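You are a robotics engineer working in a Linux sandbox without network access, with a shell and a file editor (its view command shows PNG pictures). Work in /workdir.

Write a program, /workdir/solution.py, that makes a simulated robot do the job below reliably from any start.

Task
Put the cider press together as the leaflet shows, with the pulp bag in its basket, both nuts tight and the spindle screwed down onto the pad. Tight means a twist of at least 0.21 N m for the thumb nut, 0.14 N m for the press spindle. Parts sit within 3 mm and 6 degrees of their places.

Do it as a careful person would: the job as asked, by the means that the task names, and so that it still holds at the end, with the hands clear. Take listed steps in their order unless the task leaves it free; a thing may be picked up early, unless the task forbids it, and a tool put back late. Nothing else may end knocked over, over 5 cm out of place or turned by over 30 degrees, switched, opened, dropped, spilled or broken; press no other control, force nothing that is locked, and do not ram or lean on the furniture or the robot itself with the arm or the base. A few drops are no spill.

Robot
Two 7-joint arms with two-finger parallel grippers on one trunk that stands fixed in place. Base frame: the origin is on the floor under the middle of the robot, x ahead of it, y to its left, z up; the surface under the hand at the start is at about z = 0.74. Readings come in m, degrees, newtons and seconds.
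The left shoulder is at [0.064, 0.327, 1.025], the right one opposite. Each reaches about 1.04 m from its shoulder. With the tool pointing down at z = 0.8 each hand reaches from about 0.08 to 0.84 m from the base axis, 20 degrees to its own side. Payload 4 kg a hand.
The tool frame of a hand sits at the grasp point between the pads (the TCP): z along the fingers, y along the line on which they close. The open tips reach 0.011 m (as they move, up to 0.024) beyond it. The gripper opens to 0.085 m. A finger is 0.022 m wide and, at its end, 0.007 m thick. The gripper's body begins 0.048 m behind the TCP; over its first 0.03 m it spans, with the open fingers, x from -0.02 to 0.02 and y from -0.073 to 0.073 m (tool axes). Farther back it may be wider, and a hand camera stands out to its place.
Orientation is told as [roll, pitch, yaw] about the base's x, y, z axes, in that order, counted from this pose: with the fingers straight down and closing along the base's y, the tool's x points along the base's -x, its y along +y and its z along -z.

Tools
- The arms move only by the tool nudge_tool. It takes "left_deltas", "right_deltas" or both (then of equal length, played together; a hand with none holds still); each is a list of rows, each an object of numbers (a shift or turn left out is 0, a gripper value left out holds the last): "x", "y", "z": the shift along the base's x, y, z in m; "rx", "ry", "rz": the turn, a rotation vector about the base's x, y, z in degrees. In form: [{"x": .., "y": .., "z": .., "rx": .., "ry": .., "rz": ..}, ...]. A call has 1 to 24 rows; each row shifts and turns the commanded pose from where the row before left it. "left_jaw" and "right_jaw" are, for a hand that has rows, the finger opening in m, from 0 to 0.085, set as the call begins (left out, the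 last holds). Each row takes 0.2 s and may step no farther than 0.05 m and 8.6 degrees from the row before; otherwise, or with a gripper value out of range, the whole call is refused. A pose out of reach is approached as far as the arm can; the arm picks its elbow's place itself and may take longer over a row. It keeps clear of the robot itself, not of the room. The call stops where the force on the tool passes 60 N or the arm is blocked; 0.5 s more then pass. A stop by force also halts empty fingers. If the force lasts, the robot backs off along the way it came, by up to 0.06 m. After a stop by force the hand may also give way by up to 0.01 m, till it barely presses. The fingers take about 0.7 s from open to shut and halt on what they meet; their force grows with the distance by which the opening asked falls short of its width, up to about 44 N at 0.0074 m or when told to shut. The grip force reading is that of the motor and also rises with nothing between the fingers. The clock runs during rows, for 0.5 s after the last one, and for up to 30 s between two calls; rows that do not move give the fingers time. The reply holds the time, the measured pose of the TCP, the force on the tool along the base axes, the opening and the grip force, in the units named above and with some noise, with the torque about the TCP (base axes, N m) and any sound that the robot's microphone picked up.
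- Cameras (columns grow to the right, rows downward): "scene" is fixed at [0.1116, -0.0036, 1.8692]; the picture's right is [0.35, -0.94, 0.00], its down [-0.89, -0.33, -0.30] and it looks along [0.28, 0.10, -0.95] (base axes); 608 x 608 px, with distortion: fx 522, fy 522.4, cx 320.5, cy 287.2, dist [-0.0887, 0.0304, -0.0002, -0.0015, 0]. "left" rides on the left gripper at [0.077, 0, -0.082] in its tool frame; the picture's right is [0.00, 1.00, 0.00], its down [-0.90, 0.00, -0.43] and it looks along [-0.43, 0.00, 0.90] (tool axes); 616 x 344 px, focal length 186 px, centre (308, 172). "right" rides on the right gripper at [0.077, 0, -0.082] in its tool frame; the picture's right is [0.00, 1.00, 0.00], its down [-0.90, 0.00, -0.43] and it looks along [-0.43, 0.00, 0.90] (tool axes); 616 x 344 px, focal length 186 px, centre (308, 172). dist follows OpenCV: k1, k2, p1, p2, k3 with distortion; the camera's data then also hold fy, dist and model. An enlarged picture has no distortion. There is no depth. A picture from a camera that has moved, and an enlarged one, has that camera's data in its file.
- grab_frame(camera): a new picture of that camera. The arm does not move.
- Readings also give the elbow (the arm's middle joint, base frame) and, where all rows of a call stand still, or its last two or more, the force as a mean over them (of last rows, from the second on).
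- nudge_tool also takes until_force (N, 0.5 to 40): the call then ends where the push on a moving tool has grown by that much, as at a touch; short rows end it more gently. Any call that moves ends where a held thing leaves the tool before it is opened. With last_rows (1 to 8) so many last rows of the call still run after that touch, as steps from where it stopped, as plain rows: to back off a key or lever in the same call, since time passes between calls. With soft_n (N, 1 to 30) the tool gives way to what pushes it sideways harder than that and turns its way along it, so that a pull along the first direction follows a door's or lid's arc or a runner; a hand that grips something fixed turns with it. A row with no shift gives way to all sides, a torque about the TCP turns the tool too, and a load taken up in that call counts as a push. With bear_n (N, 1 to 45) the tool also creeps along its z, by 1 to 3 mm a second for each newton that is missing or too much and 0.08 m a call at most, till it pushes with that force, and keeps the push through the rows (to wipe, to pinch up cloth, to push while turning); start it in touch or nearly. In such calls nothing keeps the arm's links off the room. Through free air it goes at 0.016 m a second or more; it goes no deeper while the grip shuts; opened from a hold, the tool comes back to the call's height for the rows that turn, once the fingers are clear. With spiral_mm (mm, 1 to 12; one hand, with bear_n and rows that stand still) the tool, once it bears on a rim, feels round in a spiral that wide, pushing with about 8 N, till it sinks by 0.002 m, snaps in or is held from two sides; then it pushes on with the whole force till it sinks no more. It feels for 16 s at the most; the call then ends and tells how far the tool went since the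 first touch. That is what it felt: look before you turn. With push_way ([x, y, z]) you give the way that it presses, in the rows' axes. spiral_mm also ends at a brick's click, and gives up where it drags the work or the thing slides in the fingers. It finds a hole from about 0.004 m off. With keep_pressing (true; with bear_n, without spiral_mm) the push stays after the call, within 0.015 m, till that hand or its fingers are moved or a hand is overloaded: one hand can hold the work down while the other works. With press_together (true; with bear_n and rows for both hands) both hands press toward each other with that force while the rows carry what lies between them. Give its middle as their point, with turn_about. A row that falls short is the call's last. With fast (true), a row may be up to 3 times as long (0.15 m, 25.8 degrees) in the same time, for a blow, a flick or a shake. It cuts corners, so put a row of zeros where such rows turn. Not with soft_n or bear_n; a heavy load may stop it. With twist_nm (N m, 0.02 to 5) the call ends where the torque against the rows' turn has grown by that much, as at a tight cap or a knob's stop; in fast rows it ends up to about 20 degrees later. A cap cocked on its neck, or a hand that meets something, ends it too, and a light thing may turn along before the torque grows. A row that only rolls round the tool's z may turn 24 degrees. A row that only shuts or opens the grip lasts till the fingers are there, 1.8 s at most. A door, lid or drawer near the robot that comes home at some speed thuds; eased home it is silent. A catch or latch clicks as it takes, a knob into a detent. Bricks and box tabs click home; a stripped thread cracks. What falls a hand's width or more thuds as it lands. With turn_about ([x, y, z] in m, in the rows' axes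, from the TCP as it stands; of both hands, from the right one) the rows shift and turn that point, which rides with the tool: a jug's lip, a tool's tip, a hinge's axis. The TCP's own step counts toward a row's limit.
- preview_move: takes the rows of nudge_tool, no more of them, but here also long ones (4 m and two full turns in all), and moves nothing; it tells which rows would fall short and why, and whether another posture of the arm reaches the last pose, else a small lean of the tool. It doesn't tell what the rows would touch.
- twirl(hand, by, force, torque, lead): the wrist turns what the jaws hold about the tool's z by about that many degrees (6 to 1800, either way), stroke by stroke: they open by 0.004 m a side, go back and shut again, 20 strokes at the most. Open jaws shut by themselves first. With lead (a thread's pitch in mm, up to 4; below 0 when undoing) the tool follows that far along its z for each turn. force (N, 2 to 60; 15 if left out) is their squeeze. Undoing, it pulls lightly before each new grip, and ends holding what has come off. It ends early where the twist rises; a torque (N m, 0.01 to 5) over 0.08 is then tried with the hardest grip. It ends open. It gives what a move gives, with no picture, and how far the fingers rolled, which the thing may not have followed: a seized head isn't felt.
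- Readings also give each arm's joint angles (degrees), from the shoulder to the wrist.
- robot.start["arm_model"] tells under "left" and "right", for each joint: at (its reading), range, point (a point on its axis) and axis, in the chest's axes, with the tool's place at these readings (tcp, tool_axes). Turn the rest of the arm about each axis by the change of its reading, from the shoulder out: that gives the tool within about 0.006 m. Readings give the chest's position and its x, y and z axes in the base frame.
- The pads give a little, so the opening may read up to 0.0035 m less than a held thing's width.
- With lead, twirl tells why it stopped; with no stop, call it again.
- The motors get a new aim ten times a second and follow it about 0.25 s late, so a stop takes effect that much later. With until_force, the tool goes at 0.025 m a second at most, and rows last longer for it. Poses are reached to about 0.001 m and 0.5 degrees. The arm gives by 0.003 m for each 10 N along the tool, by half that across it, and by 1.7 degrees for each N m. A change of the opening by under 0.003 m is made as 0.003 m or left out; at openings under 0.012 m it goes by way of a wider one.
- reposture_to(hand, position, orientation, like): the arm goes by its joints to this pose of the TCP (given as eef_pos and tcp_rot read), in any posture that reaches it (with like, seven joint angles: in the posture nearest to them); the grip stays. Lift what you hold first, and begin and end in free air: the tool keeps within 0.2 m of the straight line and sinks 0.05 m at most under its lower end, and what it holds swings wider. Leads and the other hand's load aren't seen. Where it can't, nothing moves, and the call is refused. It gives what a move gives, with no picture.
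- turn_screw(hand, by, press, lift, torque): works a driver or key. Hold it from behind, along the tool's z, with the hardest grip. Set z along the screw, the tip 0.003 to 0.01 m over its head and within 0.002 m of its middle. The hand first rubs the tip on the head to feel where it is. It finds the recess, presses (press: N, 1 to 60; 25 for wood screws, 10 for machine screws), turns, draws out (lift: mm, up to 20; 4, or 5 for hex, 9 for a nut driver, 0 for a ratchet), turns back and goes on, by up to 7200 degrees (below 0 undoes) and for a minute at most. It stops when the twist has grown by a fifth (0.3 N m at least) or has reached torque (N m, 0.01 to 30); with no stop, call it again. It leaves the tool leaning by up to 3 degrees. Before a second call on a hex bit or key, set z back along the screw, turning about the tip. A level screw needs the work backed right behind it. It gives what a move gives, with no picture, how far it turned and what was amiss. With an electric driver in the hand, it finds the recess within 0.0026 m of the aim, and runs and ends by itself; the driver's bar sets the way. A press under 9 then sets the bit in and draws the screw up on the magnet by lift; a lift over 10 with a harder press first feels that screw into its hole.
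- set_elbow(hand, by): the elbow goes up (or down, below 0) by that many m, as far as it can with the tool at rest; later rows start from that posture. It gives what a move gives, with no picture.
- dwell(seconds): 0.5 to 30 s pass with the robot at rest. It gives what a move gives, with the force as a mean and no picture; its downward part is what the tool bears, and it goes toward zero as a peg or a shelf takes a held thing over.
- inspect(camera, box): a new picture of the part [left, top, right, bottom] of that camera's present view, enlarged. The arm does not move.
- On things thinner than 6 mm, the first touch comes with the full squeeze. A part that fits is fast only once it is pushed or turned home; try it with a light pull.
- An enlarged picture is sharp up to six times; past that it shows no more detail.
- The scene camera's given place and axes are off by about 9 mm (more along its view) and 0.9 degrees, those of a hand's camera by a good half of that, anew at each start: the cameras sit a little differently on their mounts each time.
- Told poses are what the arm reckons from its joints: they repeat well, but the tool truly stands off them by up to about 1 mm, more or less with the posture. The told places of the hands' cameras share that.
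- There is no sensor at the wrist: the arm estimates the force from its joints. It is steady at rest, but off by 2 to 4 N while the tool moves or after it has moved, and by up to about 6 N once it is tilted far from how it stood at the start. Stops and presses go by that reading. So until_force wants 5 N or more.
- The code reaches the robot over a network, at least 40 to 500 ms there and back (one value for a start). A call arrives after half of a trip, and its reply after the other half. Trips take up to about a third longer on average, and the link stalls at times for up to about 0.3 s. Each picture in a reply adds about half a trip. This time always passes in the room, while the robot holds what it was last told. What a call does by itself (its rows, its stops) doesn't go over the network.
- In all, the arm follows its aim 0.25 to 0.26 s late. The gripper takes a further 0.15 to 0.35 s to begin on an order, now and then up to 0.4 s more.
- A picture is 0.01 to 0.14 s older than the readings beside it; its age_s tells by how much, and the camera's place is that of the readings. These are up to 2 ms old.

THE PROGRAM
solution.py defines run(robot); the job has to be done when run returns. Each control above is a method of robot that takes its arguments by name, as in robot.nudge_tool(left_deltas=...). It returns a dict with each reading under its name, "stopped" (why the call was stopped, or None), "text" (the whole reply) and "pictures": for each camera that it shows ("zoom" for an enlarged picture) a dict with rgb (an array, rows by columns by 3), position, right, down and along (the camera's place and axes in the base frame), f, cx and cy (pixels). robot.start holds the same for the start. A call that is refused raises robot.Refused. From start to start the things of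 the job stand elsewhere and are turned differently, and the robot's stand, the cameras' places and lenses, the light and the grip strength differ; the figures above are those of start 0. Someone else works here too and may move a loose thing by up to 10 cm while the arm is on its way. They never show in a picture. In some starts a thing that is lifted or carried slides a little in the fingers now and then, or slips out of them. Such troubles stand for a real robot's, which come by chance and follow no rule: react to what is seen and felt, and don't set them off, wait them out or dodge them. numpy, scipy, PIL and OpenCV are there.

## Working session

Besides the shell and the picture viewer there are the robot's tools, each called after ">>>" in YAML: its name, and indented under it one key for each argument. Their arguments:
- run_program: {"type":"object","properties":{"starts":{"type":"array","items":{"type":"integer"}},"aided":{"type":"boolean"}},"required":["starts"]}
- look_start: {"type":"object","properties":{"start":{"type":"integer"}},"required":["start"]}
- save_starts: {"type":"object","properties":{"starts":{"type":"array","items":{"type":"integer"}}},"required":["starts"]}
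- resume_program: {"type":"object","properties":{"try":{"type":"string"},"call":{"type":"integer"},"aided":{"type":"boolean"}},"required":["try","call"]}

Start 0 reads:
time_s: 0.0
left_eef_pos: [0.4372, 0.3229, 1.0969]
left_tcp_rot: [0.0, 0.0, 0.1]
left_ft_force: [0.0, 0.0, 0.0]
left_wrist_torque: [0.0, 0.0, 0.0]
left_gripper_width: 0.0851
left_gripper_force: 0.1
left_joint angles: [125.6, -42.0, 74.6, 88.9, 41.0, 101.1, 133.5]
left_elbow: [0.2288, 0.55, 1.342]
right_eef_pos: [0.4488, -0.1005, 1.0335]
right_tcp_rot: [0.0, 0.0, 0.0]
right_ft_force: [0.0, 0.0, 0.0]
right_wrist_torque: [0.0, 0.0, 0.0]
right_gripper_width: 0.0851
right_gripper_force: 0.0
right_joint angles: [10.3, 23.3, -30.2, 82.9, 11.8, 77.0, 138.9]
right_elbow: [0.2222, -0.307, 1.413]
chest position: [0.0002, 0.0, 1.0249]
chest axes: [[1.0, 0.0004, 0.0], [-0.0004, 1.0, 0.0], [0.0, 0.0, 1.0]]
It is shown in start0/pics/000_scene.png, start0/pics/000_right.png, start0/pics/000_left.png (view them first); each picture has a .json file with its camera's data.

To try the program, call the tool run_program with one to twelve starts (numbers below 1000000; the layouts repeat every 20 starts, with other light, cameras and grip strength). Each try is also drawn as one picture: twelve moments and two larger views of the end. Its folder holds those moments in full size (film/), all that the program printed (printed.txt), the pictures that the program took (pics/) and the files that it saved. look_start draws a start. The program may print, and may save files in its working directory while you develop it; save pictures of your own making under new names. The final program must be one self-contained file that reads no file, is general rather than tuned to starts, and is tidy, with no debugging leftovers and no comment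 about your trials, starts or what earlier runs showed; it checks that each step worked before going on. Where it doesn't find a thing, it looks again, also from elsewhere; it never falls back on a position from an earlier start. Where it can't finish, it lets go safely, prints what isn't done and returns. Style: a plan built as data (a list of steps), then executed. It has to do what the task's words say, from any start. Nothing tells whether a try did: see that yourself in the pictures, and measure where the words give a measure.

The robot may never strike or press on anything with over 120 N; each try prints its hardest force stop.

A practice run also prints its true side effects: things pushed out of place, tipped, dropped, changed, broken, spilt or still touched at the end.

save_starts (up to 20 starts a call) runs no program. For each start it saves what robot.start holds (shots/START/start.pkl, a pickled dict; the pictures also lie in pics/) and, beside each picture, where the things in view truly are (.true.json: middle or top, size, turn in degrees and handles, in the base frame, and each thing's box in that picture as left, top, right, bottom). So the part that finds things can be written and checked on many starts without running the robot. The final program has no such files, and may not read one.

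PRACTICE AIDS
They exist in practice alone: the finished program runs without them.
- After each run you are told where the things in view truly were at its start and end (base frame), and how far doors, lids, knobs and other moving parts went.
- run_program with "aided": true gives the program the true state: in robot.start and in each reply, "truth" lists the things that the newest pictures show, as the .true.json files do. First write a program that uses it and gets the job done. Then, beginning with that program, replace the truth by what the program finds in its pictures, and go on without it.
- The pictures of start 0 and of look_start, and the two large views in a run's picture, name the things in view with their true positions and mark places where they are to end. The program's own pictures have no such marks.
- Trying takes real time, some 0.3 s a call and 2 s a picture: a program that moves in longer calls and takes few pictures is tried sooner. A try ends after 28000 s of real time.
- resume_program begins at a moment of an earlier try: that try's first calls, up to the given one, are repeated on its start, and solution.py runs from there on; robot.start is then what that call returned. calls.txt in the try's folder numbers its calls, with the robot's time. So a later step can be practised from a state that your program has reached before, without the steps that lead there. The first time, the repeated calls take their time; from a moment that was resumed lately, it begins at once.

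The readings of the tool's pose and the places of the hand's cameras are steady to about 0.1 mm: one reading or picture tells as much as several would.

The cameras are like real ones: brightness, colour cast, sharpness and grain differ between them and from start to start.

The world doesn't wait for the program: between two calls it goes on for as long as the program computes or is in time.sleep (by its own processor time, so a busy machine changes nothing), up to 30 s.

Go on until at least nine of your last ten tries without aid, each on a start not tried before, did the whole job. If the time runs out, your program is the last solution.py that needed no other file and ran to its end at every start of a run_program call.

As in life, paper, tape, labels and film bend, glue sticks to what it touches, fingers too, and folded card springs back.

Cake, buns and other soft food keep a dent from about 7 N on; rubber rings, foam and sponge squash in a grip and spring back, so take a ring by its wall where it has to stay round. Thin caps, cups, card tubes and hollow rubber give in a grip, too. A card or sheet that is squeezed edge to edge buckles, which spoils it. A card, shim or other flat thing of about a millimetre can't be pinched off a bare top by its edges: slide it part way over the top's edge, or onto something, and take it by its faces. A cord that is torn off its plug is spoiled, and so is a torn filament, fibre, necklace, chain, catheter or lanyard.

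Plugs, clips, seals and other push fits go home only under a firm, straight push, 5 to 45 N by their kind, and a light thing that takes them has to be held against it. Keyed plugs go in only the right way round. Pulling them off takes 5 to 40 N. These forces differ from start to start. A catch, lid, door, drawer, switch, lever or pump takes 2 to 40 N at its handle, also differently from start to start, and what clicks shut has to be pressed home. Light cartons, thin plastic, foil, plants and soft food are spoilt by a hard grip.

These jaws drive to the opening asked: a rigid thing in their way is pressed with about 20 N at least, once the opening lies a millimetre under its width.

```bash
cd /workdir; ls -laR . | head -50; cat start0/pics/*.json; nproc; free -g; python3 -V
```

```text
.:
total 16
drwxr-xr-x  4 agent agent 4096 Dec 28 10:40 .
drwxr-xr-x 22 root  root  4096 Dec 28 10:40 ..
drwxr-xr-x  2 agent agent 4096 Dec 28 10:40 pics
drwxr-xr-x  3 agent agent 4096 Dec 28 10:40 start0

./pics:
total 8
drwxr-xr-x 2 agent agent 4096 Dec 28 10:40 .
drwxr-xr-x 4 agent agent 4096 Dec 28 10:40 ..

./start0:
total 12
drwxr-xr-x 3 agent agent 4096 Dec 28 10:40 .
drwxr-xr-x 4 agent agent 4096 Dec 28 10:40 ..
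drwxr-xr-x 2 agent agent 4096 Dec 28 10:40 pics

./start0/pics:
total 1152
drwxr-xr-x 2 agent agent   4096 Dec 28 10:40 .
drwxr-xr-x 3 agent agent   4096 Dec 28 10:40 ..
-rw-r--r-- 1 agent agent    195 Jan  1  1970 000_left.json
-rw-r--r-- 1 agent agent 360476 Jan  1  1970 000_left.png
-rw-r--r-- 1 agent agent    197 Jan  1  1970 000_right.json
-rw-r--r-- 1 agent agent 288530 Jan  1  1970 000_right.png
-rw-r--r-- 1 agent agent    275 Jan  1  1970 000_scene.json
-rw-r--r-- 1 agent agent 500932 Jan  1  1970 000_scene.png
{"position": [0.3605, 0.3237, 1.1776], "right": [-0.004, 1.0, -0.0014], "down": [0.9028, 0.0041, 0.4301], "along": [0.4301, 0.0004, -0.9028], "f": 185.5, "cx": 308.0, "cy": 172.0, "age_s": 0.033}{"position": [0.3716, -0.1012, 1.1148], "right": [-0.0023, 1.0, -0.0005], "down": [0.9025, 0.0023, 0.4307], "along": [0.4307, 0.0006, -0.9025], "f": 185.5, "cx": 308.0, "cy": 172.0, "age_s": 0.046}{"position": [0.1116, -0.0036, 1.8692], "right": [0.3498, -0.9368, 0.0], "down": [-0.894, -0.3338, -0.2988], "along": [0.28, 0.1045, -0.9543], "f": 522.0, "cx": 320.5, "cy": 287.2, "fy": 522.4, "dist": [-0.0887, 0.0304, -0.0002, -0.0015, 0], "model": "radial", "age_s": 0.02}2
               total        used        free      shared  buff/cache   available
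Mem:               3           0           3           0           0           3
Swap:              0           0           0
Python 3.13.15
```

View /workdir/start0/pics/000_scene.png

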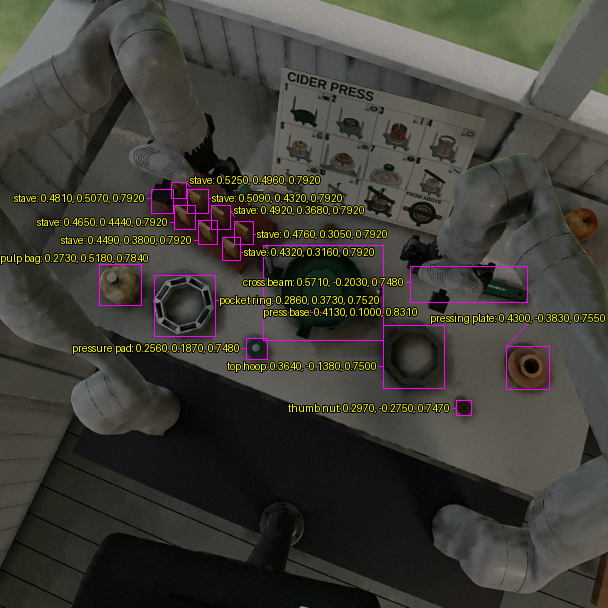

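View /workdir/start0/pics/000_right.png

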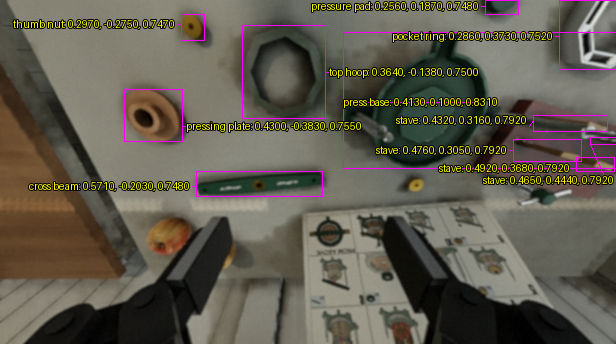

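View /workdir/start0/pics/000_left.png

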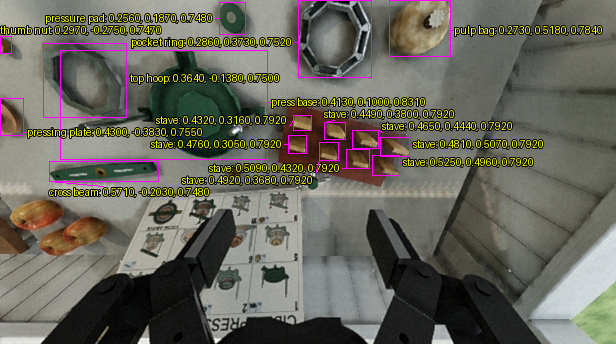

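>>> save_starts:
  starts: [0,1,2,3,4,5,6,7,8,9,10,11,12,13,14,15,16,17,18,19]

```text
shots/0: start.pkl, pics/000_scene.true.json, pics/000_right.true.json, pics/000_left.true.json
shots/1: start.pkl, pics/000_scene.true.json, pics/000_right.true.json, pics/000_left.true.json
shots/2: start.pkl, pics/000_scene.true.json, pics/000_right.true.json, pics/000_left.true.json
shots/3: start.pkl, pics/000_scene.true.json, pics/000_right.true.json, pics/000_left.true.json
shots/4: start.pkl, pics/000_scene.true.json, pics/000_right.true.json, pics/000_left.true.json
shots/5: start.pkl, pics/000_scene.true.json, pics/000_right.true.json, pics/000_left.true.json
shots/6: start.pkl, pics/000_scene.true.json, pics/000_right.true.json, pics/000_left.true.json
shots/7: start.pkl, pics/000_scene.true.json, pics/000_right.true.json, pics/000_left.true.json
shots/8: start.pkl, pics/000_scene.true.json, pics/000_right.true.json, pics/000_left.true.json
shots/9: start.pkl, pics/000_scene.true.json, pics/000_right.true.json, pics/000_left.true.json
shots/10: start.pkl, pics/000_scene.true.json, pics/000_right.true.json, pics/000_left.true.json
shots/11: start.pkl, pics/000_scene.true.json, pics/000_right.true.json, pics/000_left.true.json
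shots/12: start.pkl, pics/000_scene.true.json, pics/000_right.true.json, pics/000_left.true.json
shots/13: start.pkl, pics/000_scene.true.json, pics/000_right.true.json, pics/000_left.true.json
shots/14: start.pkl, pics/000_scene.true.json, pics/000_right.true.json, pics/000_left.true.json
shots/15: start.pkl, pics/000_scene.true.json, pics/000_right.true.json, pics/000_left.true.json
shots/16: start.pkl, pics/000_scene.true.json, pics/000_right.true.json, pics/000_left.true.json
shots/17: start.pkl, pics/000_scene.true.json, pics/000_right.true.json, pics/000_left.true.json
shots/18: start.pkl, pics/000_scene.true.json, pics/000_right.true.json, pics/000_left.true.json
shots/19: start.pkl, pics/000_scene.true.json, pics/000_right.true.json, pics/000_left.true.json
```

```bash
cd /workdir; cat > solution.py <<'E'
import pickle, numpy as np
def run(robot):
    s=robot.start
    print({k:(v if k!='pictures' else list(v)) for k,v in s.items()})
    print([m for m in dir(robot) if not m.startswith('_')])
    r=robot.inspect(camera='scene',box=[270,60,490,240])
    print(r['text'])
    print({k:(v if k!='rgb' else v.shape) for k,v in r['pictures']['zoom'].items()})
    for b in ([275,70,385,160],[380,90,490,180],[270,130,380,220],[365,150,475,240],[250,235,390,375],[140,170,260,290]):
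        robot.inspect(camera='scene',box=b)
E
```

```text
(no output)
```

>>> run_program:
  starts: [0]
  aided: true

```text
start 0: the program ran to its end; ended at 1 s after 7 calls; force stops 0; side effects: none; picture: runs/002_start0/film.png
truly, at the start (base frame, m): press base middle [0.413, 0.1, 0.831], turned -90.0 degrees; pocket ring middle [0.286, 0.373, 0.752], turned -76.0 degrees; stave middle [0.481, 0.507, 0.792], turned -104.0 degrees; stave middle [0.465, 0.444, 0.792], turned -104.0 degrees; stave middle [0.449, 0.38, 0.792], turned -104.0 degrees; stave middle [0.432, 0.316, 0.792], turned -104.0 degrees; stave middle [0.525, 0.496, 0.792], turned -104.0 degrees; stave middle [0.509, 0.432, 0.792], turned -104.0 degrees; stave middle [0.492, 0.368, 0.792], turned -104.0 degrees; stave middle [0.476, 0.305, 0.792], turned -104.0 degrees; top hoop middle [0.364, -0.138, 0.75], turned -96.0 degrees; pulp bag middle [0.273, 0.518, 0.784], turned 0.0 degrees; pressing plate middle [0.43, -0.383, 0.755], turned 52.0 degrees; pressure pad middle [0.256, 0.187, 0.748], turned -144.0 degrees; cross beam middle [0.571, -0.203, 0.748], turned -84.0 degrees; thumb nut middle [0.297, -0.275, 0.747], turned -77.0 degrees
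truly, at the end (base frame, m): press base middle [0.413, 0.1, 0.831], turned -90.0 degrees; pocket ring middle [0.286, 0.373, 0.752], turned -76.0 degrees; stave middle [0.481, 0.507, 0.792], turned -104.0 degrees; stave middle [0.465, 0.444, 0.792], turned -104.0 degrees; stave middle [0.449, 0.38, 0.792], turned -104.0 degrees; stave middle [0.432, 0.316, 0.792], turned -104.0 degrees; stave middle [0.525, 0.496, 0.792], turned -104.0 degrees; stave middle [0.509, 0.432, 0.792], turned -104.0 degrees; stave middle [0.492, 0.368, 0.792], turned -104.0 degrees; stave middle [0.476, 0.305, 0.792], turned -104.0 degrees; top hoop middle [0.364, -0.138, 0.75], turned -96.0 degrees; pulp bag middle [0.273, 0.518, 0.784], turned 0.0 degrees; pressing plate middle [0.43, -0.383, 0.755], turned 52.0 degrees; pressure pad middle [0.256, 0.187, 0.748], turned -144.0 degrees; cross beam middle [0.571, -0.203, 0.748], turned -84.0 degrees; thumb nut middle [0.297, -0.275, 0.747], turned -77.0 degrees
, 'tilt': 0, 'foot_top_z': [0.74, 0.828]}, {'name': 'pressing plate', 'centre': [0.43, -0.383, 0.755], 'size': [0.092, 0.092, 0.03], 'yaw': 52.0, 'tilt': 0, 'foot_top_z': [0.74, 0.77]}, {'name': 'pressure pad', 'centre': [0.256, 0.187, 0.748], 'size': [0.044, 0.044, 0.016], 'yaw': -144.0, 'tilt': 0, 'foot_top_z': [0.74, 0.756]}, {'name': 'cross beam', 'centre': [0.571, -0.203, 0.748], 'size': [0.268, 0.034, 0.016], 'yaw': -84.0, 'tilt': 0, 'foot_top_z': [0.74, 0.756]}, {'name': 'thumb nut', 'centre': [0.297, -0.275, 0.747], 'size': [0.029, 0.029, 0.014], 'yaw': -77.0, 'tilt': 0, 'foot_top_z': [0.74, 0.754]}], 'pictures': ['scene', 'right', 'left'], 'arm_model': {'left': {'at': [125.57, -42.0, 74.55, 88.87, 41.05, 101.09, 133.46], 'range': [[-175.0, 175.0], [-126.0, 126.0], [-175.0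, 175.0], [2.0, 145.0], [-175.0, 175.0], [-117.0, 117.0], [-175.0, 175.0]], 'point': [[0.06, 0.33, -0.1284], [0.0644, 0.3269, 0.0], [0.1514, 0.4377, 0.1563], [0.2293, 0.5494, 0.3168], [0.3662, 0.3986, 0.3611], [0.4378, 0.3231, 0.3815], [0.4376, 0.3229, 0.2141]], 'axis': [[0.0, 0.0, -1.0], [0.8134, -0.5817, 0.0], [0.3892, 0.5443, 0.7432], [0.6333, 0.4277, -0.6449], [0.6764, -0.7108, 0.1928], [0.7245, 0.6892, -0.0007], [-0.0003, -0.0008, -1.0]], 'slides': [False, False, False, False, False, False, False], 'tcp': [0.4376, 0.3228, 0.072], 'tool_axes': [[-1.0, -0.0019, 0.0003], [-0.0019, 1.0, -0.0008], [-0.0003, -0.0008, -1.0]]}, 'right': {'at': [10.26, 23.29, -30.2, 82.86, 11.79, 76.99, 138.93], 'range': [[-175.0, 175.0], [-126.0, 126.0], [-175.0, 175.0], [2.0, 145.0], [-175.0, 175.0], [-117.0, 117.0], [-175.0, 175.0]], 'point': [[0.06, -0.33, -0.1284], [0.061, -0.3353, 0.0], [0.1439, -0.3267, 0.1932], [0.2219, -0.307, 0.3877], [0.3711, -0.1687, 0.3421], [0.4488, -0.1007, 0.3183], [0.4487, -0.1006, 0.1508]], 'axis': [[0.0, 0.0, 1.0], [-0.1781, 0.984, 0.0], [-0.3891, -0.0704, -0.9185], [-0.6086, 0.7681, 0.1989], [-0.7345, -0.6402, 0.225], [-0.6571, 0.7538, -0.0001], [-0.0002, 0.0, 1.0]], 'slides': [False, False, False, False, False, False, False], 'tcp': [0.4488, -0.1006, 0.0088], 'tool_axes': [[-1.0, -0.0001, -0.0002], [-0.0001, 1.0, 0.0], [0.0002, 0.0, -1.0]]}}}
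['Refused', 'start']
2.70 times; it has an f, cx and cy of its own
{'position': array([ 0.1116, -0.0036,  1.8692]), 'right': array([ 0.3498, -0.9368,  0.    ]), 'down': array([-0.894 , -0.3338, -0.2988]), 'along': array([ 0.28  ,  0.1045, -0.9543]), 'f': 1408.2, 'cx': 138.1, 'cy': 681.7, 'age_s': 0.046, 'rgb': (608, 608, 3)}
```

```bash
cd /workdir; ls -R runs/002_start0 | head -60; cat runs/002_start0/calls.txt; head -c 2500 runs/002_start0/printed.txt; echo; cat shots/0/pics/000_scene.true.json; ls shots/0/pics
```

```text
runs/002_start0:
calls.txt
film
film.png
pics
printed.txt
solution.py

runs/002_start0/film:
00_0s.png
01_0s.png
02_0s.png
03_0s.png
04_0s.png
05_0s.png
06_1s.png
07_1s.png
08_1s.png
09_1s.png
10_1s.png
11_1s.png

runs/002_start0/pics:
000_left.json
000_left.png
000_right.json
000_right.png
000_scene.json
000_scene.png
001_zoom.json
001_zoom.png
002_zoom.json
002_zoom.png
003_zoom.json
003_zoom.png
004_zoom.json
004_zoom.png
005_zoom.json
005_zoom.png
006_zoom.json
006_zoom.png
007_zoom.json
007_zoom.png
1 0.1 s inspect
2 0.2 s inspect
3 0.2 s inspect
4 0.3 s inspect
5 0.4 s inspect
6 0.5 s inspect
7 0.6 s inspect
{'stopped': None, 'text': 'time_s: 0.0\nleft_eef_pos: [0.4372, 0.3229, 1.0969]\nleft_tcp_rot: [0.0, 0.0, 0.1]\nleft_ft_force: [0.0, 0.0, 0.0]\nleft_wrist_torque: [0.0, 0.0, 0.0]\nleft_gripper_width: 0.0851\nleft_gripper_force: 0.1\nleft_joint angles: [125.6, -42.0, 74.6, 88.9, 41.0, 101.1, 133.5]\nleft_elbow: [0.2288, 0.55, 1.342]\nright_eef_pos: [0.4488, -0.1005, 1.0335]\nright_tcp_rot: [0.0, 0.0, 0.0]\nright_ft_force: [0.0, 0.0, 0.0]\nright_wrist_torque: [0.0, 0.0, 0.0]\nright_gripper_width: 0.0851\nright_gripper_force: 0.0\nright_joint angles: [10.3, 23.3, -30.2, 82.9, 11.8, 77.0, 138.9]\nright_elbow: [0.2222, -0.307, 1.413]\nchest position: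 [0.0002, 0.0, 1.0249]\nchest axes: [[1.0, 0.0004, 0.0], [-0.0004, 1.0, 0.0], [0.0, 0.0, 1.0]]', 'time_s': 0.0, 'left_eef_pos': [0.4372, 0.3229, 1.0969], 'left_tcp_rot': [0.0, 0.0, 0.1], 'left_ft_force': [0.0, 0.0, 0.0], 'left_wrist_torque': [0.0, 0.0, 0.0], 'left_gripper_width': 0.0851, 'left_gripper_force': 0.1, 'left_joint angles': [125.6, -42.0, 74.6, 88.9, 41.0, 101.1, 133.5], 'left_elbow': [0.2288, 0.55, 1.342], 'right_eef_pos': [0.4488, -0.1005, 1.0335], 'right_tcp_rot': [0.0, 0.0, 0.0], 'right_ft_force': [0.0, 0.0, 0.0], 'right_wrist_torque': [0.0, 0.0, 0.0], 'right_gripper_width': 0.0851, 'right_gripper_force': 0.0, 'right_joint angles': [10.3, 23.3, -30.2, 82.9, 11.8, 77.0, 138.9], 'right_elbow': [0.2222, -0.307, 1.413], 'chest position': [0.0002, 0.0, 1.0249], 'chest axes': [[1.0, 0.0004, 0.0], [-0.0004, 1.0, 0.0], [0.0, 0.0, 1.0]], 'truth': [{'name': 'press base', 'centre': [0.413, 0.1, 0.831], 'size': [0.27, 0.207, 0.182], 'yaw': -90.0, 'tilt': 0, 'foot_top_z': [0.74, 0.922]}, {'name': 'pocket ring', 'centre': [0.286, 0.373, 0.752], 'size': [0.135, 0.135, 0.024], 'yaw': -76.0, 'tilt': 0, 'foot_top_z': [0.74, 0.764]}, {'name': 'stave', 'centre': [0.481, 0.507, 0.792], 'size': [0.033, 0.009, 0.092], 'yaw': -104.0, 'tilt': 0, 'foot_top_z': [0.746, 0.838]}, {'name': 'stave', 'centre': [0.465, 0.444, 0.792], 'size': [0.033, 0.009, 0.092], 'yaw': -104.0, 'tilt': 0, 'foot_top_z': [0.746, 0.838]}, {'name': 'stave', 'centre': [0.449, 0.38, 0.792], 'size': [0.033, 0.009, 0.092], 'yaw': -104.0, 'tilt': 0, 'foot_top_z': [0.746, 0.838]}, {'name': 'stave', 'centre': [0.432, 0.316, 0.792], 'size': [0.033, 0.009, 0.092], 'yaw': -104.0, 'tilt': 0, 'foot_top_z': [0.746, 0.838]}, {'name': 'stave', 'centre': [0.525, 0.496, 0.792], 'size': [0.033, 0.009, 0.092], 'yaw': -104.0, 'tilt':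 0, 'foot_top_z': [0.746, 0.838]}, {'name
{"time_s": 0.0, "things": [{"name": "press base", "centre": [0.413, 0.1, 0.831], "size": [0.27, 0.207, 0.182], "yaw": -90.0, "tilt": 0, "foot_top_z": [0.74, 0.922], "box": [263, 245, 383, 340]}, {"name": "pocket ring", "centre": [0.286, 0.373, 0.752], "size": [0.135, 0.135, 0.024], "yaw": -76.0, "tilt": 0, "foot_top_z": [0.74, 0.764], "box": [154, 275, 215, 336]}, {"name": "stave", "centre": [0.481, 0.507, 0.792], "size": [0.033, 0.009, 0.092], "yaw": -104.0, "tilt": 0, "foot_top_z": [0.746, 0.838], "box": [151, 189, 173, 213]}, {"name": "stave", "centre": [0.465, 0.444, 0.792], "size": [0.033, 0.009, 0.092], "yaw": -104.0, "tilt": 0, "foot_top_z": [0.746, 0.838], "box": [174, 205, 195, 229]}, {"name": "stave", "centre": [0.449, 0.38, 0.792], "size": [0.033, 0.009, 0.092], "yaw": -104.0, "tilt": 0, "foot_top_z": [0.746, 0.838], "box": [198, 220, 217, 244]}, {"name": "stave", "centre": [0.432, 0.316, 0.792], "size": [0.033, 0.009, 0.092], "yaw": -104.0, "tilt": 0, "foot_top_z": [0.746, 0.838], "box": [222, 237, 240, 260]}, {"name": "stave", "centre": [0.525, 0.496, 0.792], "size": [0.033, 0.009, 0.092], "yaw": -104.0, "tilt": 0, "foot_top_z": [0.746, 0.838], "box": [171, 182, 186, 198]}, {"name": "stave", "centre": [0.509, 0.432, 0.792], "size": [0.033, 0.009, 0.092], "yaw": -104.0, "tilt": 0, "foot_top_z": [0.746, 0.838], "box": [187, 189, 208, 213]}, {"name": "stave", "centre": [0.492, 0.368, 0.792], "size": [0.033, 0.009, 0.092], "yaw": -104.0, "tilt": 0, "foot_top_z": [0.746, 0.838], "box": [211, 205, 230, 229]}, {"name": "stave", "centre": [0.476, 0.305, 0.792], "size": [0.033, 0.009, 0.092], "yaw": -104.0, "tilt": 0, "foot_top_z": [0.746, 0.838], "box": [234, 221, 253, 244]}, {"name": "top hoop", "centre": [0.364, -0.138, 0.75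], "size": [0.142, 0.142, 0.021], "yaw": -96.0, "tilt": 0, "foot_top_z": [0.74, 0.761], "box": [383, 325, 444, 388]}, {"name": "pulp bag", "centre": [0.273, 0.518, 0.784], "size": [0.081, 0.081, 0.088], "yaw": 0.0, "tilt": 0, "foot_top_z": [0.74, 0.828], "box": [99, 264, 141, 305]}, {"name": "pressing plate", "centre": [0.43, -0.383, 0.755], "size": [0.092, 0.092, 0.03], "yaw": 52.0, "tilt": 0, "foot_top_z": [0.74, 0.77], "box": [506, 346, 549, 389]}, {"name": "pressure pad", "centre": [0.256, 0.187, 0.748], "size": [0.044, 0.044, 0.016], "yaw": -144.0, "tilt": 0, "foot_top_z": [0.74, 0.756], "box": [246, 338, 267, 359]}, {"name": "cross beam", "centre": [0.571, -0.203, 0.748], "size": [0.268, 0.034, 0.016], "yaw": -84.0, "tilt": 0, "foot_top_z": [0.74, 0.756], "box": [410, 266, 527, 302]}, {"name": "thumb nut", "centre": [0.297, -0.275, 0.747], "size": [0.029, 0.029, 0.014], "yaw": -77.0, "tilt": 0, "foot_top_z": [0.74, 0.754], "box": [456, 400, 471, 415]}]}000_left.json
000_left.png
000_left.true.json
000_right.json
000_right.png
000_right.true.json
000_scene.json
000_scene.png
000_scene.true.json
```

View /workdir/runs/002_start0/film.png

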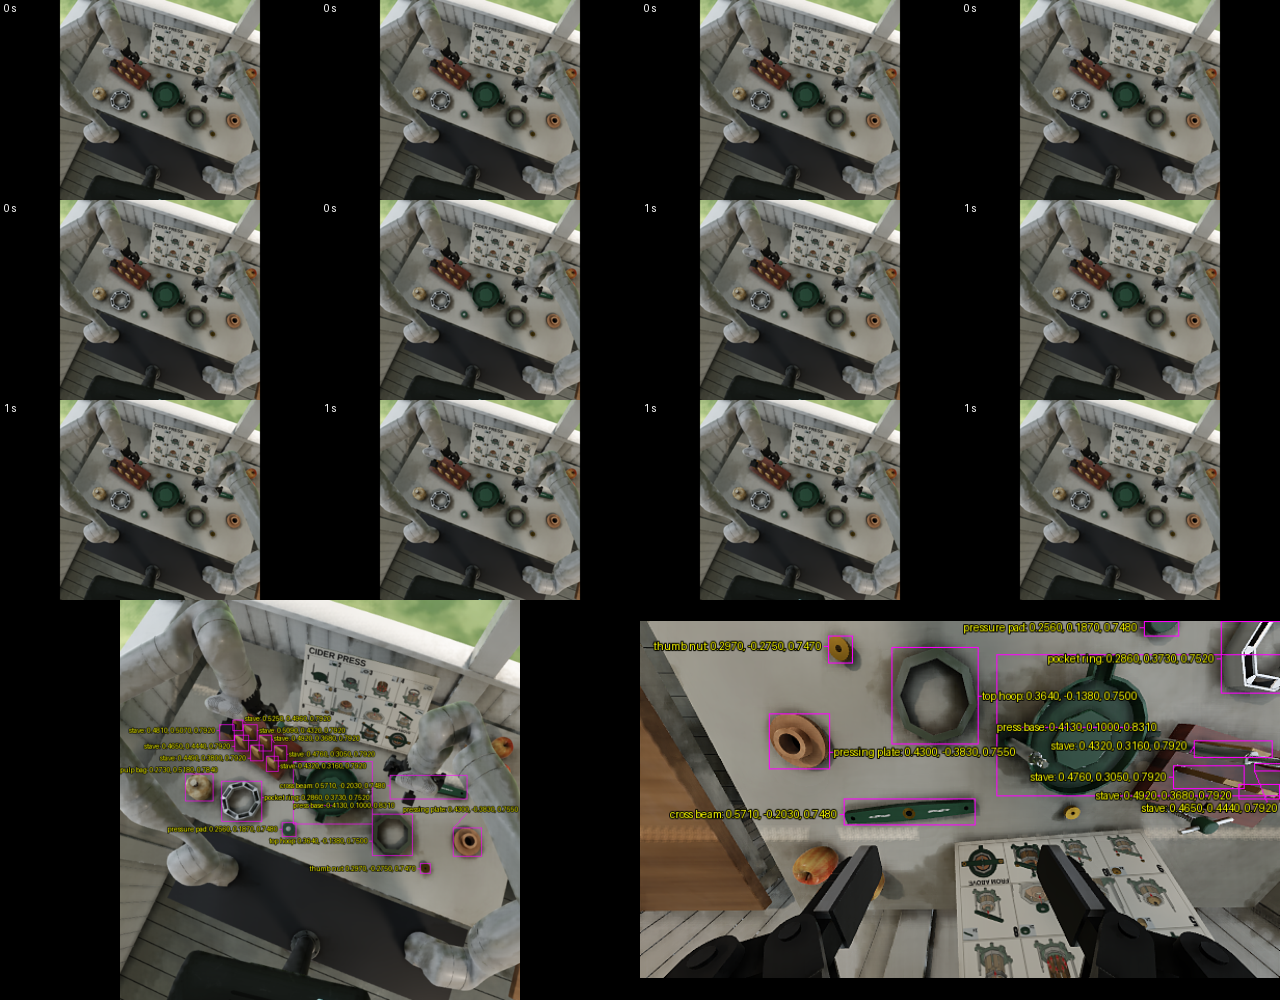

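```bash
cd /workdir; mkdir -p tmp; cat > mont.py <<'E'
import sys, numpy as np
from PIL import Image
def mont(files,out,cols=2,scale=1.0,gain=1.0,crop=None):
    ims=[Image.open(f).convert('RGB') for f in files]
    if crop: ims=[i.crop(crop) for i in ims]
    ims=[i.resize((int(i.width*scale),int(i.height*scale)),Image.LANCZOS) for i in ims]
    w=max(i.width for i in ims);h=max(i.height for i in ims)
    rows=(len(ims)+cols-1)//cols
    M=Image.new('RGB',(w*cols,h*rows))
    for k,i in enumerate(ims):
        a=np.asarray(i).astype(float)
        g=gain if gain>0 else 235/np.percentile(a,99.5)
        M.paste(Image.fromarray(np.clip(a*g,0,255).astype(np.uint8)),((k%cols)*w,(k//cols)*h))
    M.save(out)
if __name__=='__main__':
    mont(sys.argv[5:],sys.argv[1],int(sys.argv[2]),float(sys.argv[3]),float(sys.argv[4]))
E
python3 mont.py tmp/a.png 2 1 0 runs/002_start0/pics/00[2-5]_zoom.png; python3 mont.py tmp/b.png 2 1 0 runs/002_start0/pics/00[167]_zoom.png
```

```text
(no output)
```

View /workdir/tmp/a.png

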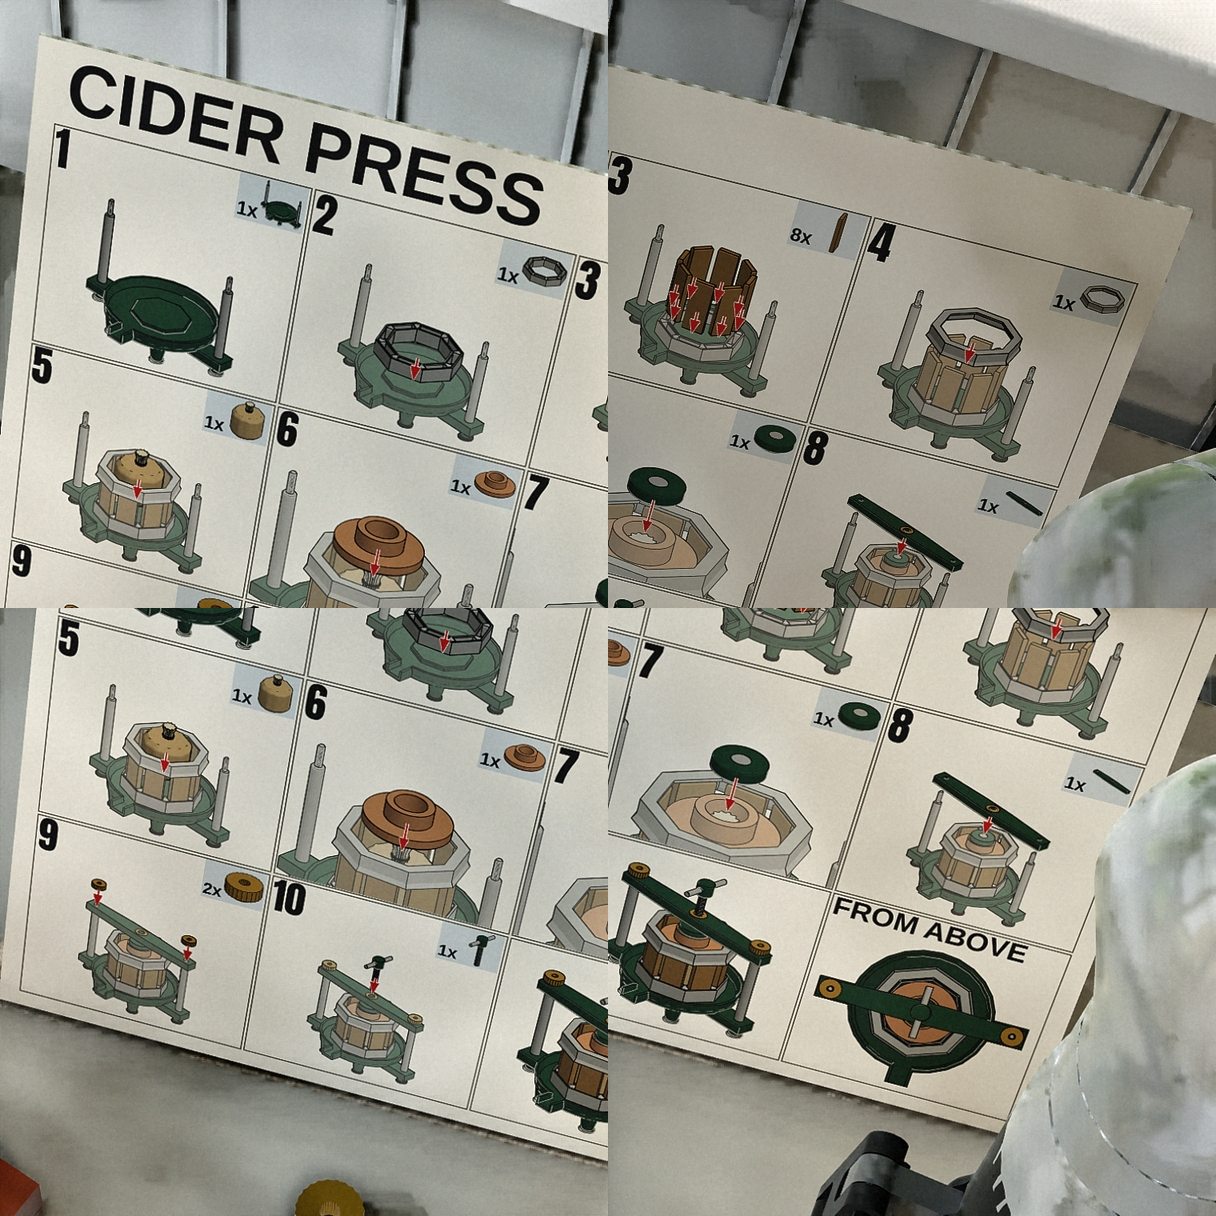

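View /workdir/tmp/b.png

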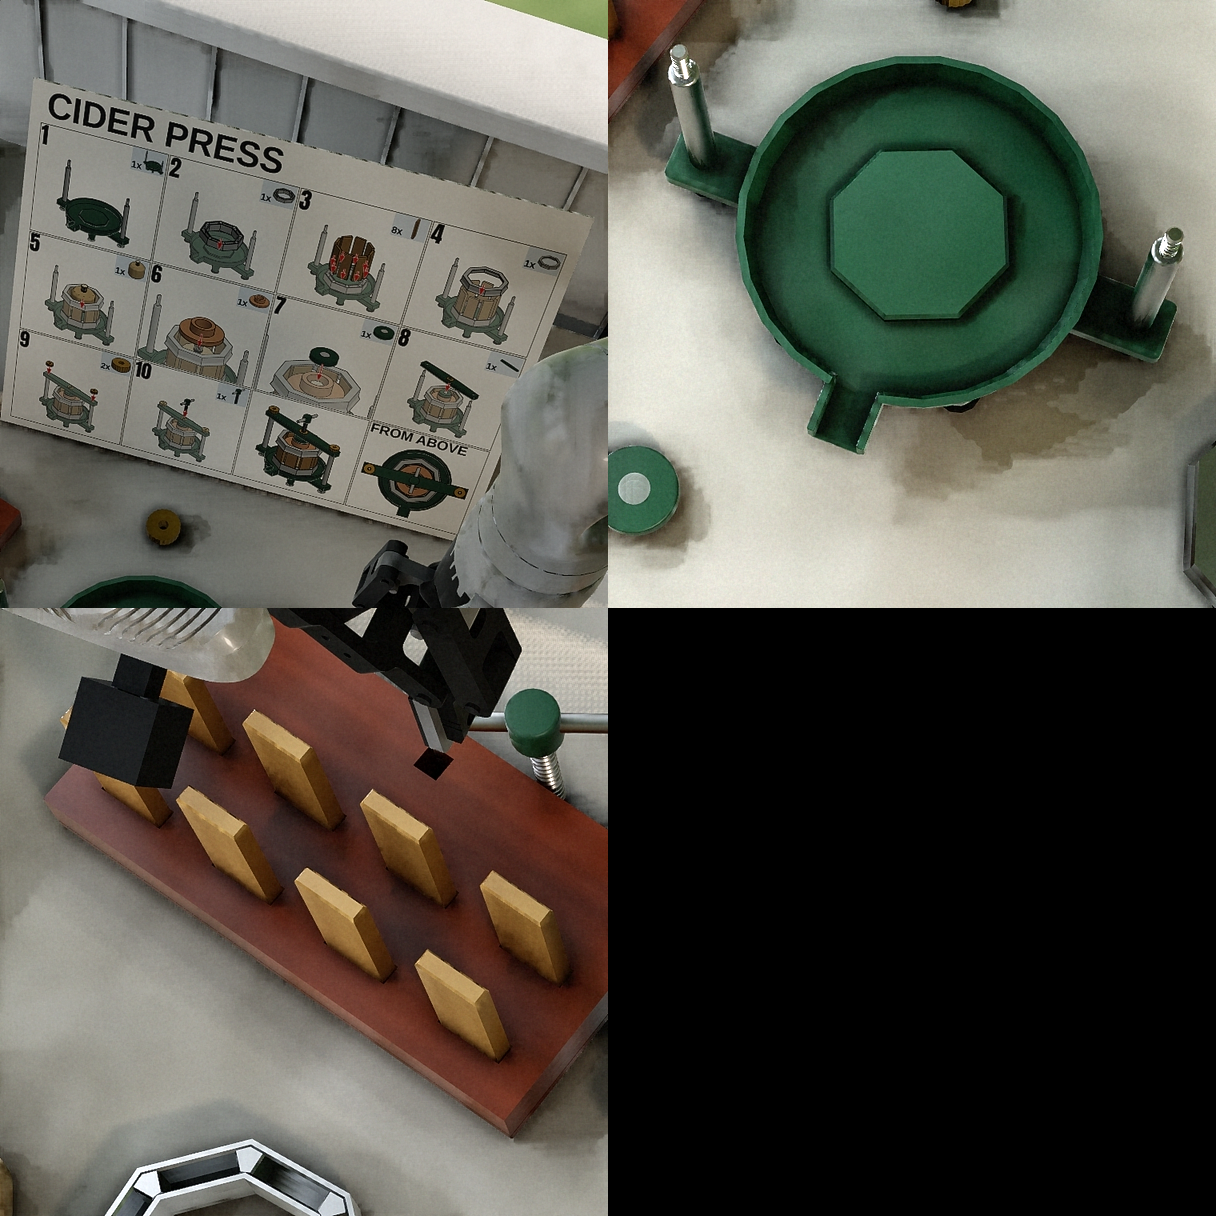

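```bash
cd /workdir; python3 - <<'E'
from mont import mont
mont([f'shots/{i}/pics/000_scene.png' for i in range(0,9)],'tmp/a.png',3,0.8,0)
mont([f'shots/{i}/pics/000_scene.png' for i in range(9,20)],'tmp/b.png',4,0.7,0)
import json,pickle
for i in range(20):
    T={}
    for c in ('scene','left','right'):
        for t in json.load(open(f'shots/{i}/pics/000_{c}.true.json'))['things']:
            T[(t['name'],tuple(t['centre']))]=t
    s=pickle.load(open(f'shots/{i}/start.pkl','rb'))
    print(i,'L',s['left_eef_pos'],'R',s['right_eef_pos'],'cam',s['pictures']['scene']['position'],s['pictures']['scene']['along'],s['pictures']['scene']['f'], s['chest position'])
    st=[t for k,t in T.items() if k[0]=='stave']
    print('   ','; '.join(f"{k[0].split()[-1]} {t['centre'][0]:.2f},{t['centre'][1]:.2f} {t['yaw']:.0f}" for k,t in T.items() if k[0]!='stave'), 'staves',len(st), [round(sum(t['centre'][j] for t in st)/max(1,len(st)),2) for j in (0,1)], st[0]['yaw'] if st else None)
E
```

```text
0 L [0.4372, 0.3229, 1.0969] R [0.4488, -0.1005, 1.0335] cam [ 0.1116 -0.0036  1.8692] [ 0.28    0.1045 -0.9543] 522.0 [0.0002, 0.0, 1.0249]
    base 0.41,0.10 -90; ring 0.29,0.37 -76; hoop 0.36,-0.14 -96; bag 0.27,0.52 0; plate 0.43,-0.38 52; pad 0.26,0.19 -144; beam 0.57,-0.20 -84; nut 0.30,-0.28 -77 staves 8 [0.48, 0.41] -104.0
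1 L [0.4988, 0.3799, 1.0094] R [0.5207, -0.1537, 1.0245] cam [-0.1217  0.7329  1.6287] [ 0.4234 -0.4889 -0.7627] 570.3 [0.0001, 0.0001, 1.0247]
    base 0.40,0.10 -90; ring 0.24,0.38 77; hoop 0.33,-0.15 -107; bag 0.28,0.62 48; plate 0.30,-0.32 -28; pad 0.58,0.21 46; beam 0.51,-0.25 -97; nut 0.54,0.09 148 staves 8 [0.43, 0.42] -96.0
2 L [0.4404, 0.1328, 1.0411] R [0.4952, -0.2241, 1.0433] cam [0.2136 0.808  1.4664] [ 0.3032 -0.7077 -0.6381] 577.5 [0.0001, 0.0, 1.0248]
    base 0.47,-0.02 -10; ring 0.37,0.24 -95; hoop 0.41,-0.24 -93; bag 0.40,0.43 -26; plate 0.36,-0.47 -65; pad 0.68,-0.01 -82; beam 0.55,-0.41 101; nut 0.77,-0.32 170 staves 8 [0.57, 0.34] -110.0
3 L [0.4024, 0.2228, 1.1086] R [0.4352, -0.1476, 1.0553] cam [0.0928 0.0043 1.8323] [ 0.313   0.0564 -0.9481] 459.3 [-0.0001, -0.0, 1.025]
    base 0.39,0.11 -171; ring 0.29,0.33 -100; hoop 0.34,-0.13 -169; bag 0.33,0.50 76; plate 0.41,-0.36 90; pad 0.49,-0.10 -90; beam 0.57,-0.19 82; nut 0.62,0.02 57 staves 8 [0.48, 0.46] -98.0
4 L [0.45, 0.0933, 1.0504] R [0.4536, -0.2997, 1.0292] cam [ 0.1465 -0.9007  1.9918] [ 0.1883  0.5154 -0.836 ] 775.3 [-0.0, 0.0002, 1.025]
    base 0.40,-0.04 179; ring 0.34,0.22 -82; hoop 0.39,-0.29 79; bag 0.33,0.40 -51; plate 0.34,-0.52 -56; pad 0.64,-0.16 69; beam 0.53,-0.31 -81; nut 0.62,-0.31 -24 staves 8 [0.5, 0.28] -91.0
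5 L [0.5122, 0.1825, 1.018] R [0.4557, -0.296, 1.0549] cam [0.2174 0.8385 1.3994] [ 0.2031 -0.7703 -0.6045] 562.6 [0.0002, -0.0, 1.0248]
    base 0.43,0.00 177; ring 0.30,0.27 80; hoop 0.33,-0.25 -85; bag 0.32,0.45 -118; plate 0.39,-0.43 -29; pad 0.51,-0.23 -180; beam 0.59,-0.31 -176; nut 0.63,-0.39 -143 staves 8 [0.45, 0.34] -94.0
6 L [0.5387, 0.074, 1.0273] R [0.4057, -0.2178, 1.102] cam [0.1557 1.1197 1.4589] [ 0.1956 -0.8514 -0.4867] 775.3 [0.0, -0.0, 1.0249]
    base 0.49,-0.04 -94; ring 0.37,0.23 116; hoop 0.44,-0.28 -91; bag 0.30,0.39 90; plate 0.38,-0.50 169; pad 0.29,-0.06 -162; beam 0.56,-0.34 -88; nut 0.70,-0.37 -29 staves 8 [0.53, 0.26] -86.0
7 L [0.5192, 0.1635, 1.0321] R [0.5027, -0.2057, 1.0081] cam [-0.1204 -0.5374  1.6257] [ 0.4944  0.4    -0.7718] 562.9 [0.0001, -0.0001, 1.0248]
    base 0.47,-0.01 19; ring 0.37,0.25 -122; hoop 0.36,-0.31 1; bag 0.41,0.46 -45; plate 0.32,-0.47 18; pad 0.47,-0.34 175; beam 0.63,-0.33 44; nut 0.44,-0.50 -144 staves 8 [0.55, 0.32] -92.0
8 L [0.4992, 0.2153, 1.0527] R [0.4261, -0.1732, 1.1088] cam [ 0.4365 -0.767   1.4929] [ 0.0278  0.7298 -0.6831] 534.8 [-0.0004, -0.0002, 1.025]
    base 0.48,0.07 15; ring 0.43,0.30 13; hoop 0.46,-0.18 -168; bag 0.42,0.47 135; plate 0.44,-0.38 -173; pad 0.56,-0.40 -140; beam 0.64,-0.22 -85; nut 0.68,0.08 -119 staves 8 [0.65, 0.36] -86.0
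9 L [0.5021, 0.2072, 1.0232] R [0.523, -0.1479, 1.0225] cam [ 0.1221 -0.0027  1.9388] [ 0.2446  0.0393 -0.9688] 535.2 [0.0, 0.0, 1.0247]
    base 0.36,0.06 -95; ring 0.34,0.30 -73; hoop 0.34,-0.20 -95; bag 0.39,0.48 156; plate 0.42,-0.45 -73; pad 0.33,-0.33 -164; beam 0.59,-0.37 -63; nut 0.49,-0.12 78 staves 8 [0.51, 0.35] -92.0
10 L [0.4177, 0.1925, 1.1141] R [0.5017, -0.2096, 1.0274] cam [0.1278 0.913  1.4732] [ 0.3008 -0.701  -0.6466] 543.8 [-0.0002, -0.0, 1.0248]
    base 0.43,0.05 161; ring 0.37,0.34 -97; hoop 0.36,-0.18 -92; bag 0.70,0.37 -87; plate 0.39,-0.41 -177; pad 0.48,-0.19 -43; beam 0.62,-0.25 -91; nut 0.49,-0.27 118 staves 8 [0.51, 0.35] -89.0
11 L [0.4489, 0.0966, 1.0317] R [0.4502, -0.3046, 1.0978] cam [ 0.164  -0.9163  1.4589] [ 0.2144  0.7334 -0.6451] 561.9 [0.0, -0.0001, 1.0248]
    base 0.43,-0.05 174; ring 0.29,0.21 9; hoop 0.31,-0.34 -15; bag 0.31,0.38 19; plate 0.32,-0.55 52; pad 0.36,-0.20 -180; beam 0.50,-0.38 -90; nut 0.44,-0.44 -3 staves 8 [0.47, 0.3] -76.0
12 L [0.5097, 0.1873, 1.0195] R [0.4976, -0.2182, 1.0594] cam [0.1235 0.9037 1.2104] [ 0.4498 -0.8085 -0.3795] 595.6 [-0.0002, 0.0002, 1.0249]
    base 0.49,0.00 -94; ring 0.40,0.25 -94; hoop 0.41,-0.25 -107; bag 0.42,0.45 -149; plate 0.41,-0.43 42; pad 0.58,-0.23 142; beam 0.66,-0.31 -85; nut 0.34,-0.07 90 staves 8 [0.57, 0.31] -95.0
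13 L [0.4873, 0.3574, 1.0527] R [0.4433, -0.1222, 1.0904] cam [-0.3726 -1.116   1.9602] [ 0.4264  0.6474 -0.6317] 775.3 [0.0002, 0.0001, 1.0248]
    base 0.39,0.10 10; ring 0.33,0.40 168; hoop 0.38,-0.14 108; bag 0.28,0.55 -160; plate 0.33,-0.38 45; pad 0.62,0.01 26; beam 0.55,-0.19 -95; nut 0.62,-0.15 37 staves 8 [0.5, 0.44] -87.0
14 L [0.5373, 0.0825, 1.0179] R [0.4637, -0.2833, 1.0157] cam [-0.0409 -0.5164  1.6541] [ 0.385   0.469  -0.7949] 599.1 [-0.0001, 0.0001, 1.0248]
    base 0.41,-0.05 -91; ring 0.30,0.23 -84; hoop 0.27,-0.28 6; bag 0.27,0.40 30; plate 0.37,-0.46 -68; pad 0.41,-0.27 16; beam 0.56,-0.34 -84; nut 0.26,-0.12 78 staves 8 [0.5, 0.28] -88.0
15 L [0.5054, 0.3992, 1.0068] R [0.519, -0.161, 1.0352] cam [-0.064  -0.4348  1.6899] [ 0.3711  0.4409 -0.8173] 537.9 [0.0, 0.0, 1.0248]
    base 0.45,0.10 -90; ring 0.30,0.34 -90; hoop 0.29,-0.15 -92; bag 0.34,0.56 -148; pad 0.44,-0.15 77; beam 0.53,-0.24 -97; nut 0.46,-0.34 80; nut 0.46,-0.22 -153 staves 8 [0.47, 0.45] -92.0
16 L [0.4164, 0.1938, 1.0894] R [0.4326, -0.1568, 1.0756] cam [ 0.1336 -0.796   1.5292] [ 0.2532  0.6714 -0.6965] 567.3 [0.0, 0.0, 1.0249]
    base 0.43,-0.00 -92; ring 0.31,0.22 -90; hoop 0.28,-0.24 -99; bag 0.30,0.42 88; plate 0.34,-0.49 -95; pad 0.27,0.07 165; beam 0.45,-0.36 -85; nut 0.28,-0.39 -146 staves 8 [0.47, 0.33] -100.0
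17 L [0.5259, 0.137, 1.0139] R [0.4241, -0.1778, 1.0623] cam [ 0.043  -0.9953  1.7129] [ 0.3713  0.6429 -0.6699] 775.3 [0.0001, 0.0, 1.0249]
    base 0.55,-0.01 -96; ring 0.41,0.29 -71; hoop 0.41,-0.25 -1; bag 0.35,0.45 102; plate 0.39,-0.42 146; pad 0.54,-0.49 -5; beam 0.62,-0.32 -88; nut 0.76,-0.34 -152 staves 8 [0.57, 0.31] -88.0
18 L [0.4218, 0.1835, 1.0852] R [0.5058, -0.1986, 1.0166] cam [0.1078 0.9279 1.4047] [ 0.2903 -0.7511 -0.5929] 584.1 [-0.0002, 0.0001, 1.0248]
    base 0.41,0.10 -90; ring 0.28,0.38 12; hoop 0.32,-0.15 -101; bag 0.29,0.54 -123; plate 0.34,-0.35 177; pad 0.47,-0.16 18; beam 0.55,-0.12 -89; nut 0.57,0.08 102 staves 8 [0.43, 0.44] -95.0
19 L [0.5212, 0.154, 1.0254] R [0.42, -0.188, 1.0791] cam [ 0.0932 -1.3635  1.1577] [ 0.2556  0.9394 -0.2283] 775.3 [-0.0, -0.0001, 1.025]
    base 0.41,-0.03 -7; ring 0.35,0.28 -87; hoop 0.33,-0.32 73; bag 0.34,0.43 -126; plate 0.39,-0.53 -152; pad 0.46,-0.27 -114; beam 0.61,-0.21 -94; nut 0.58,0.13 174 staves 8 [0.5, 0.34] -88.0
```

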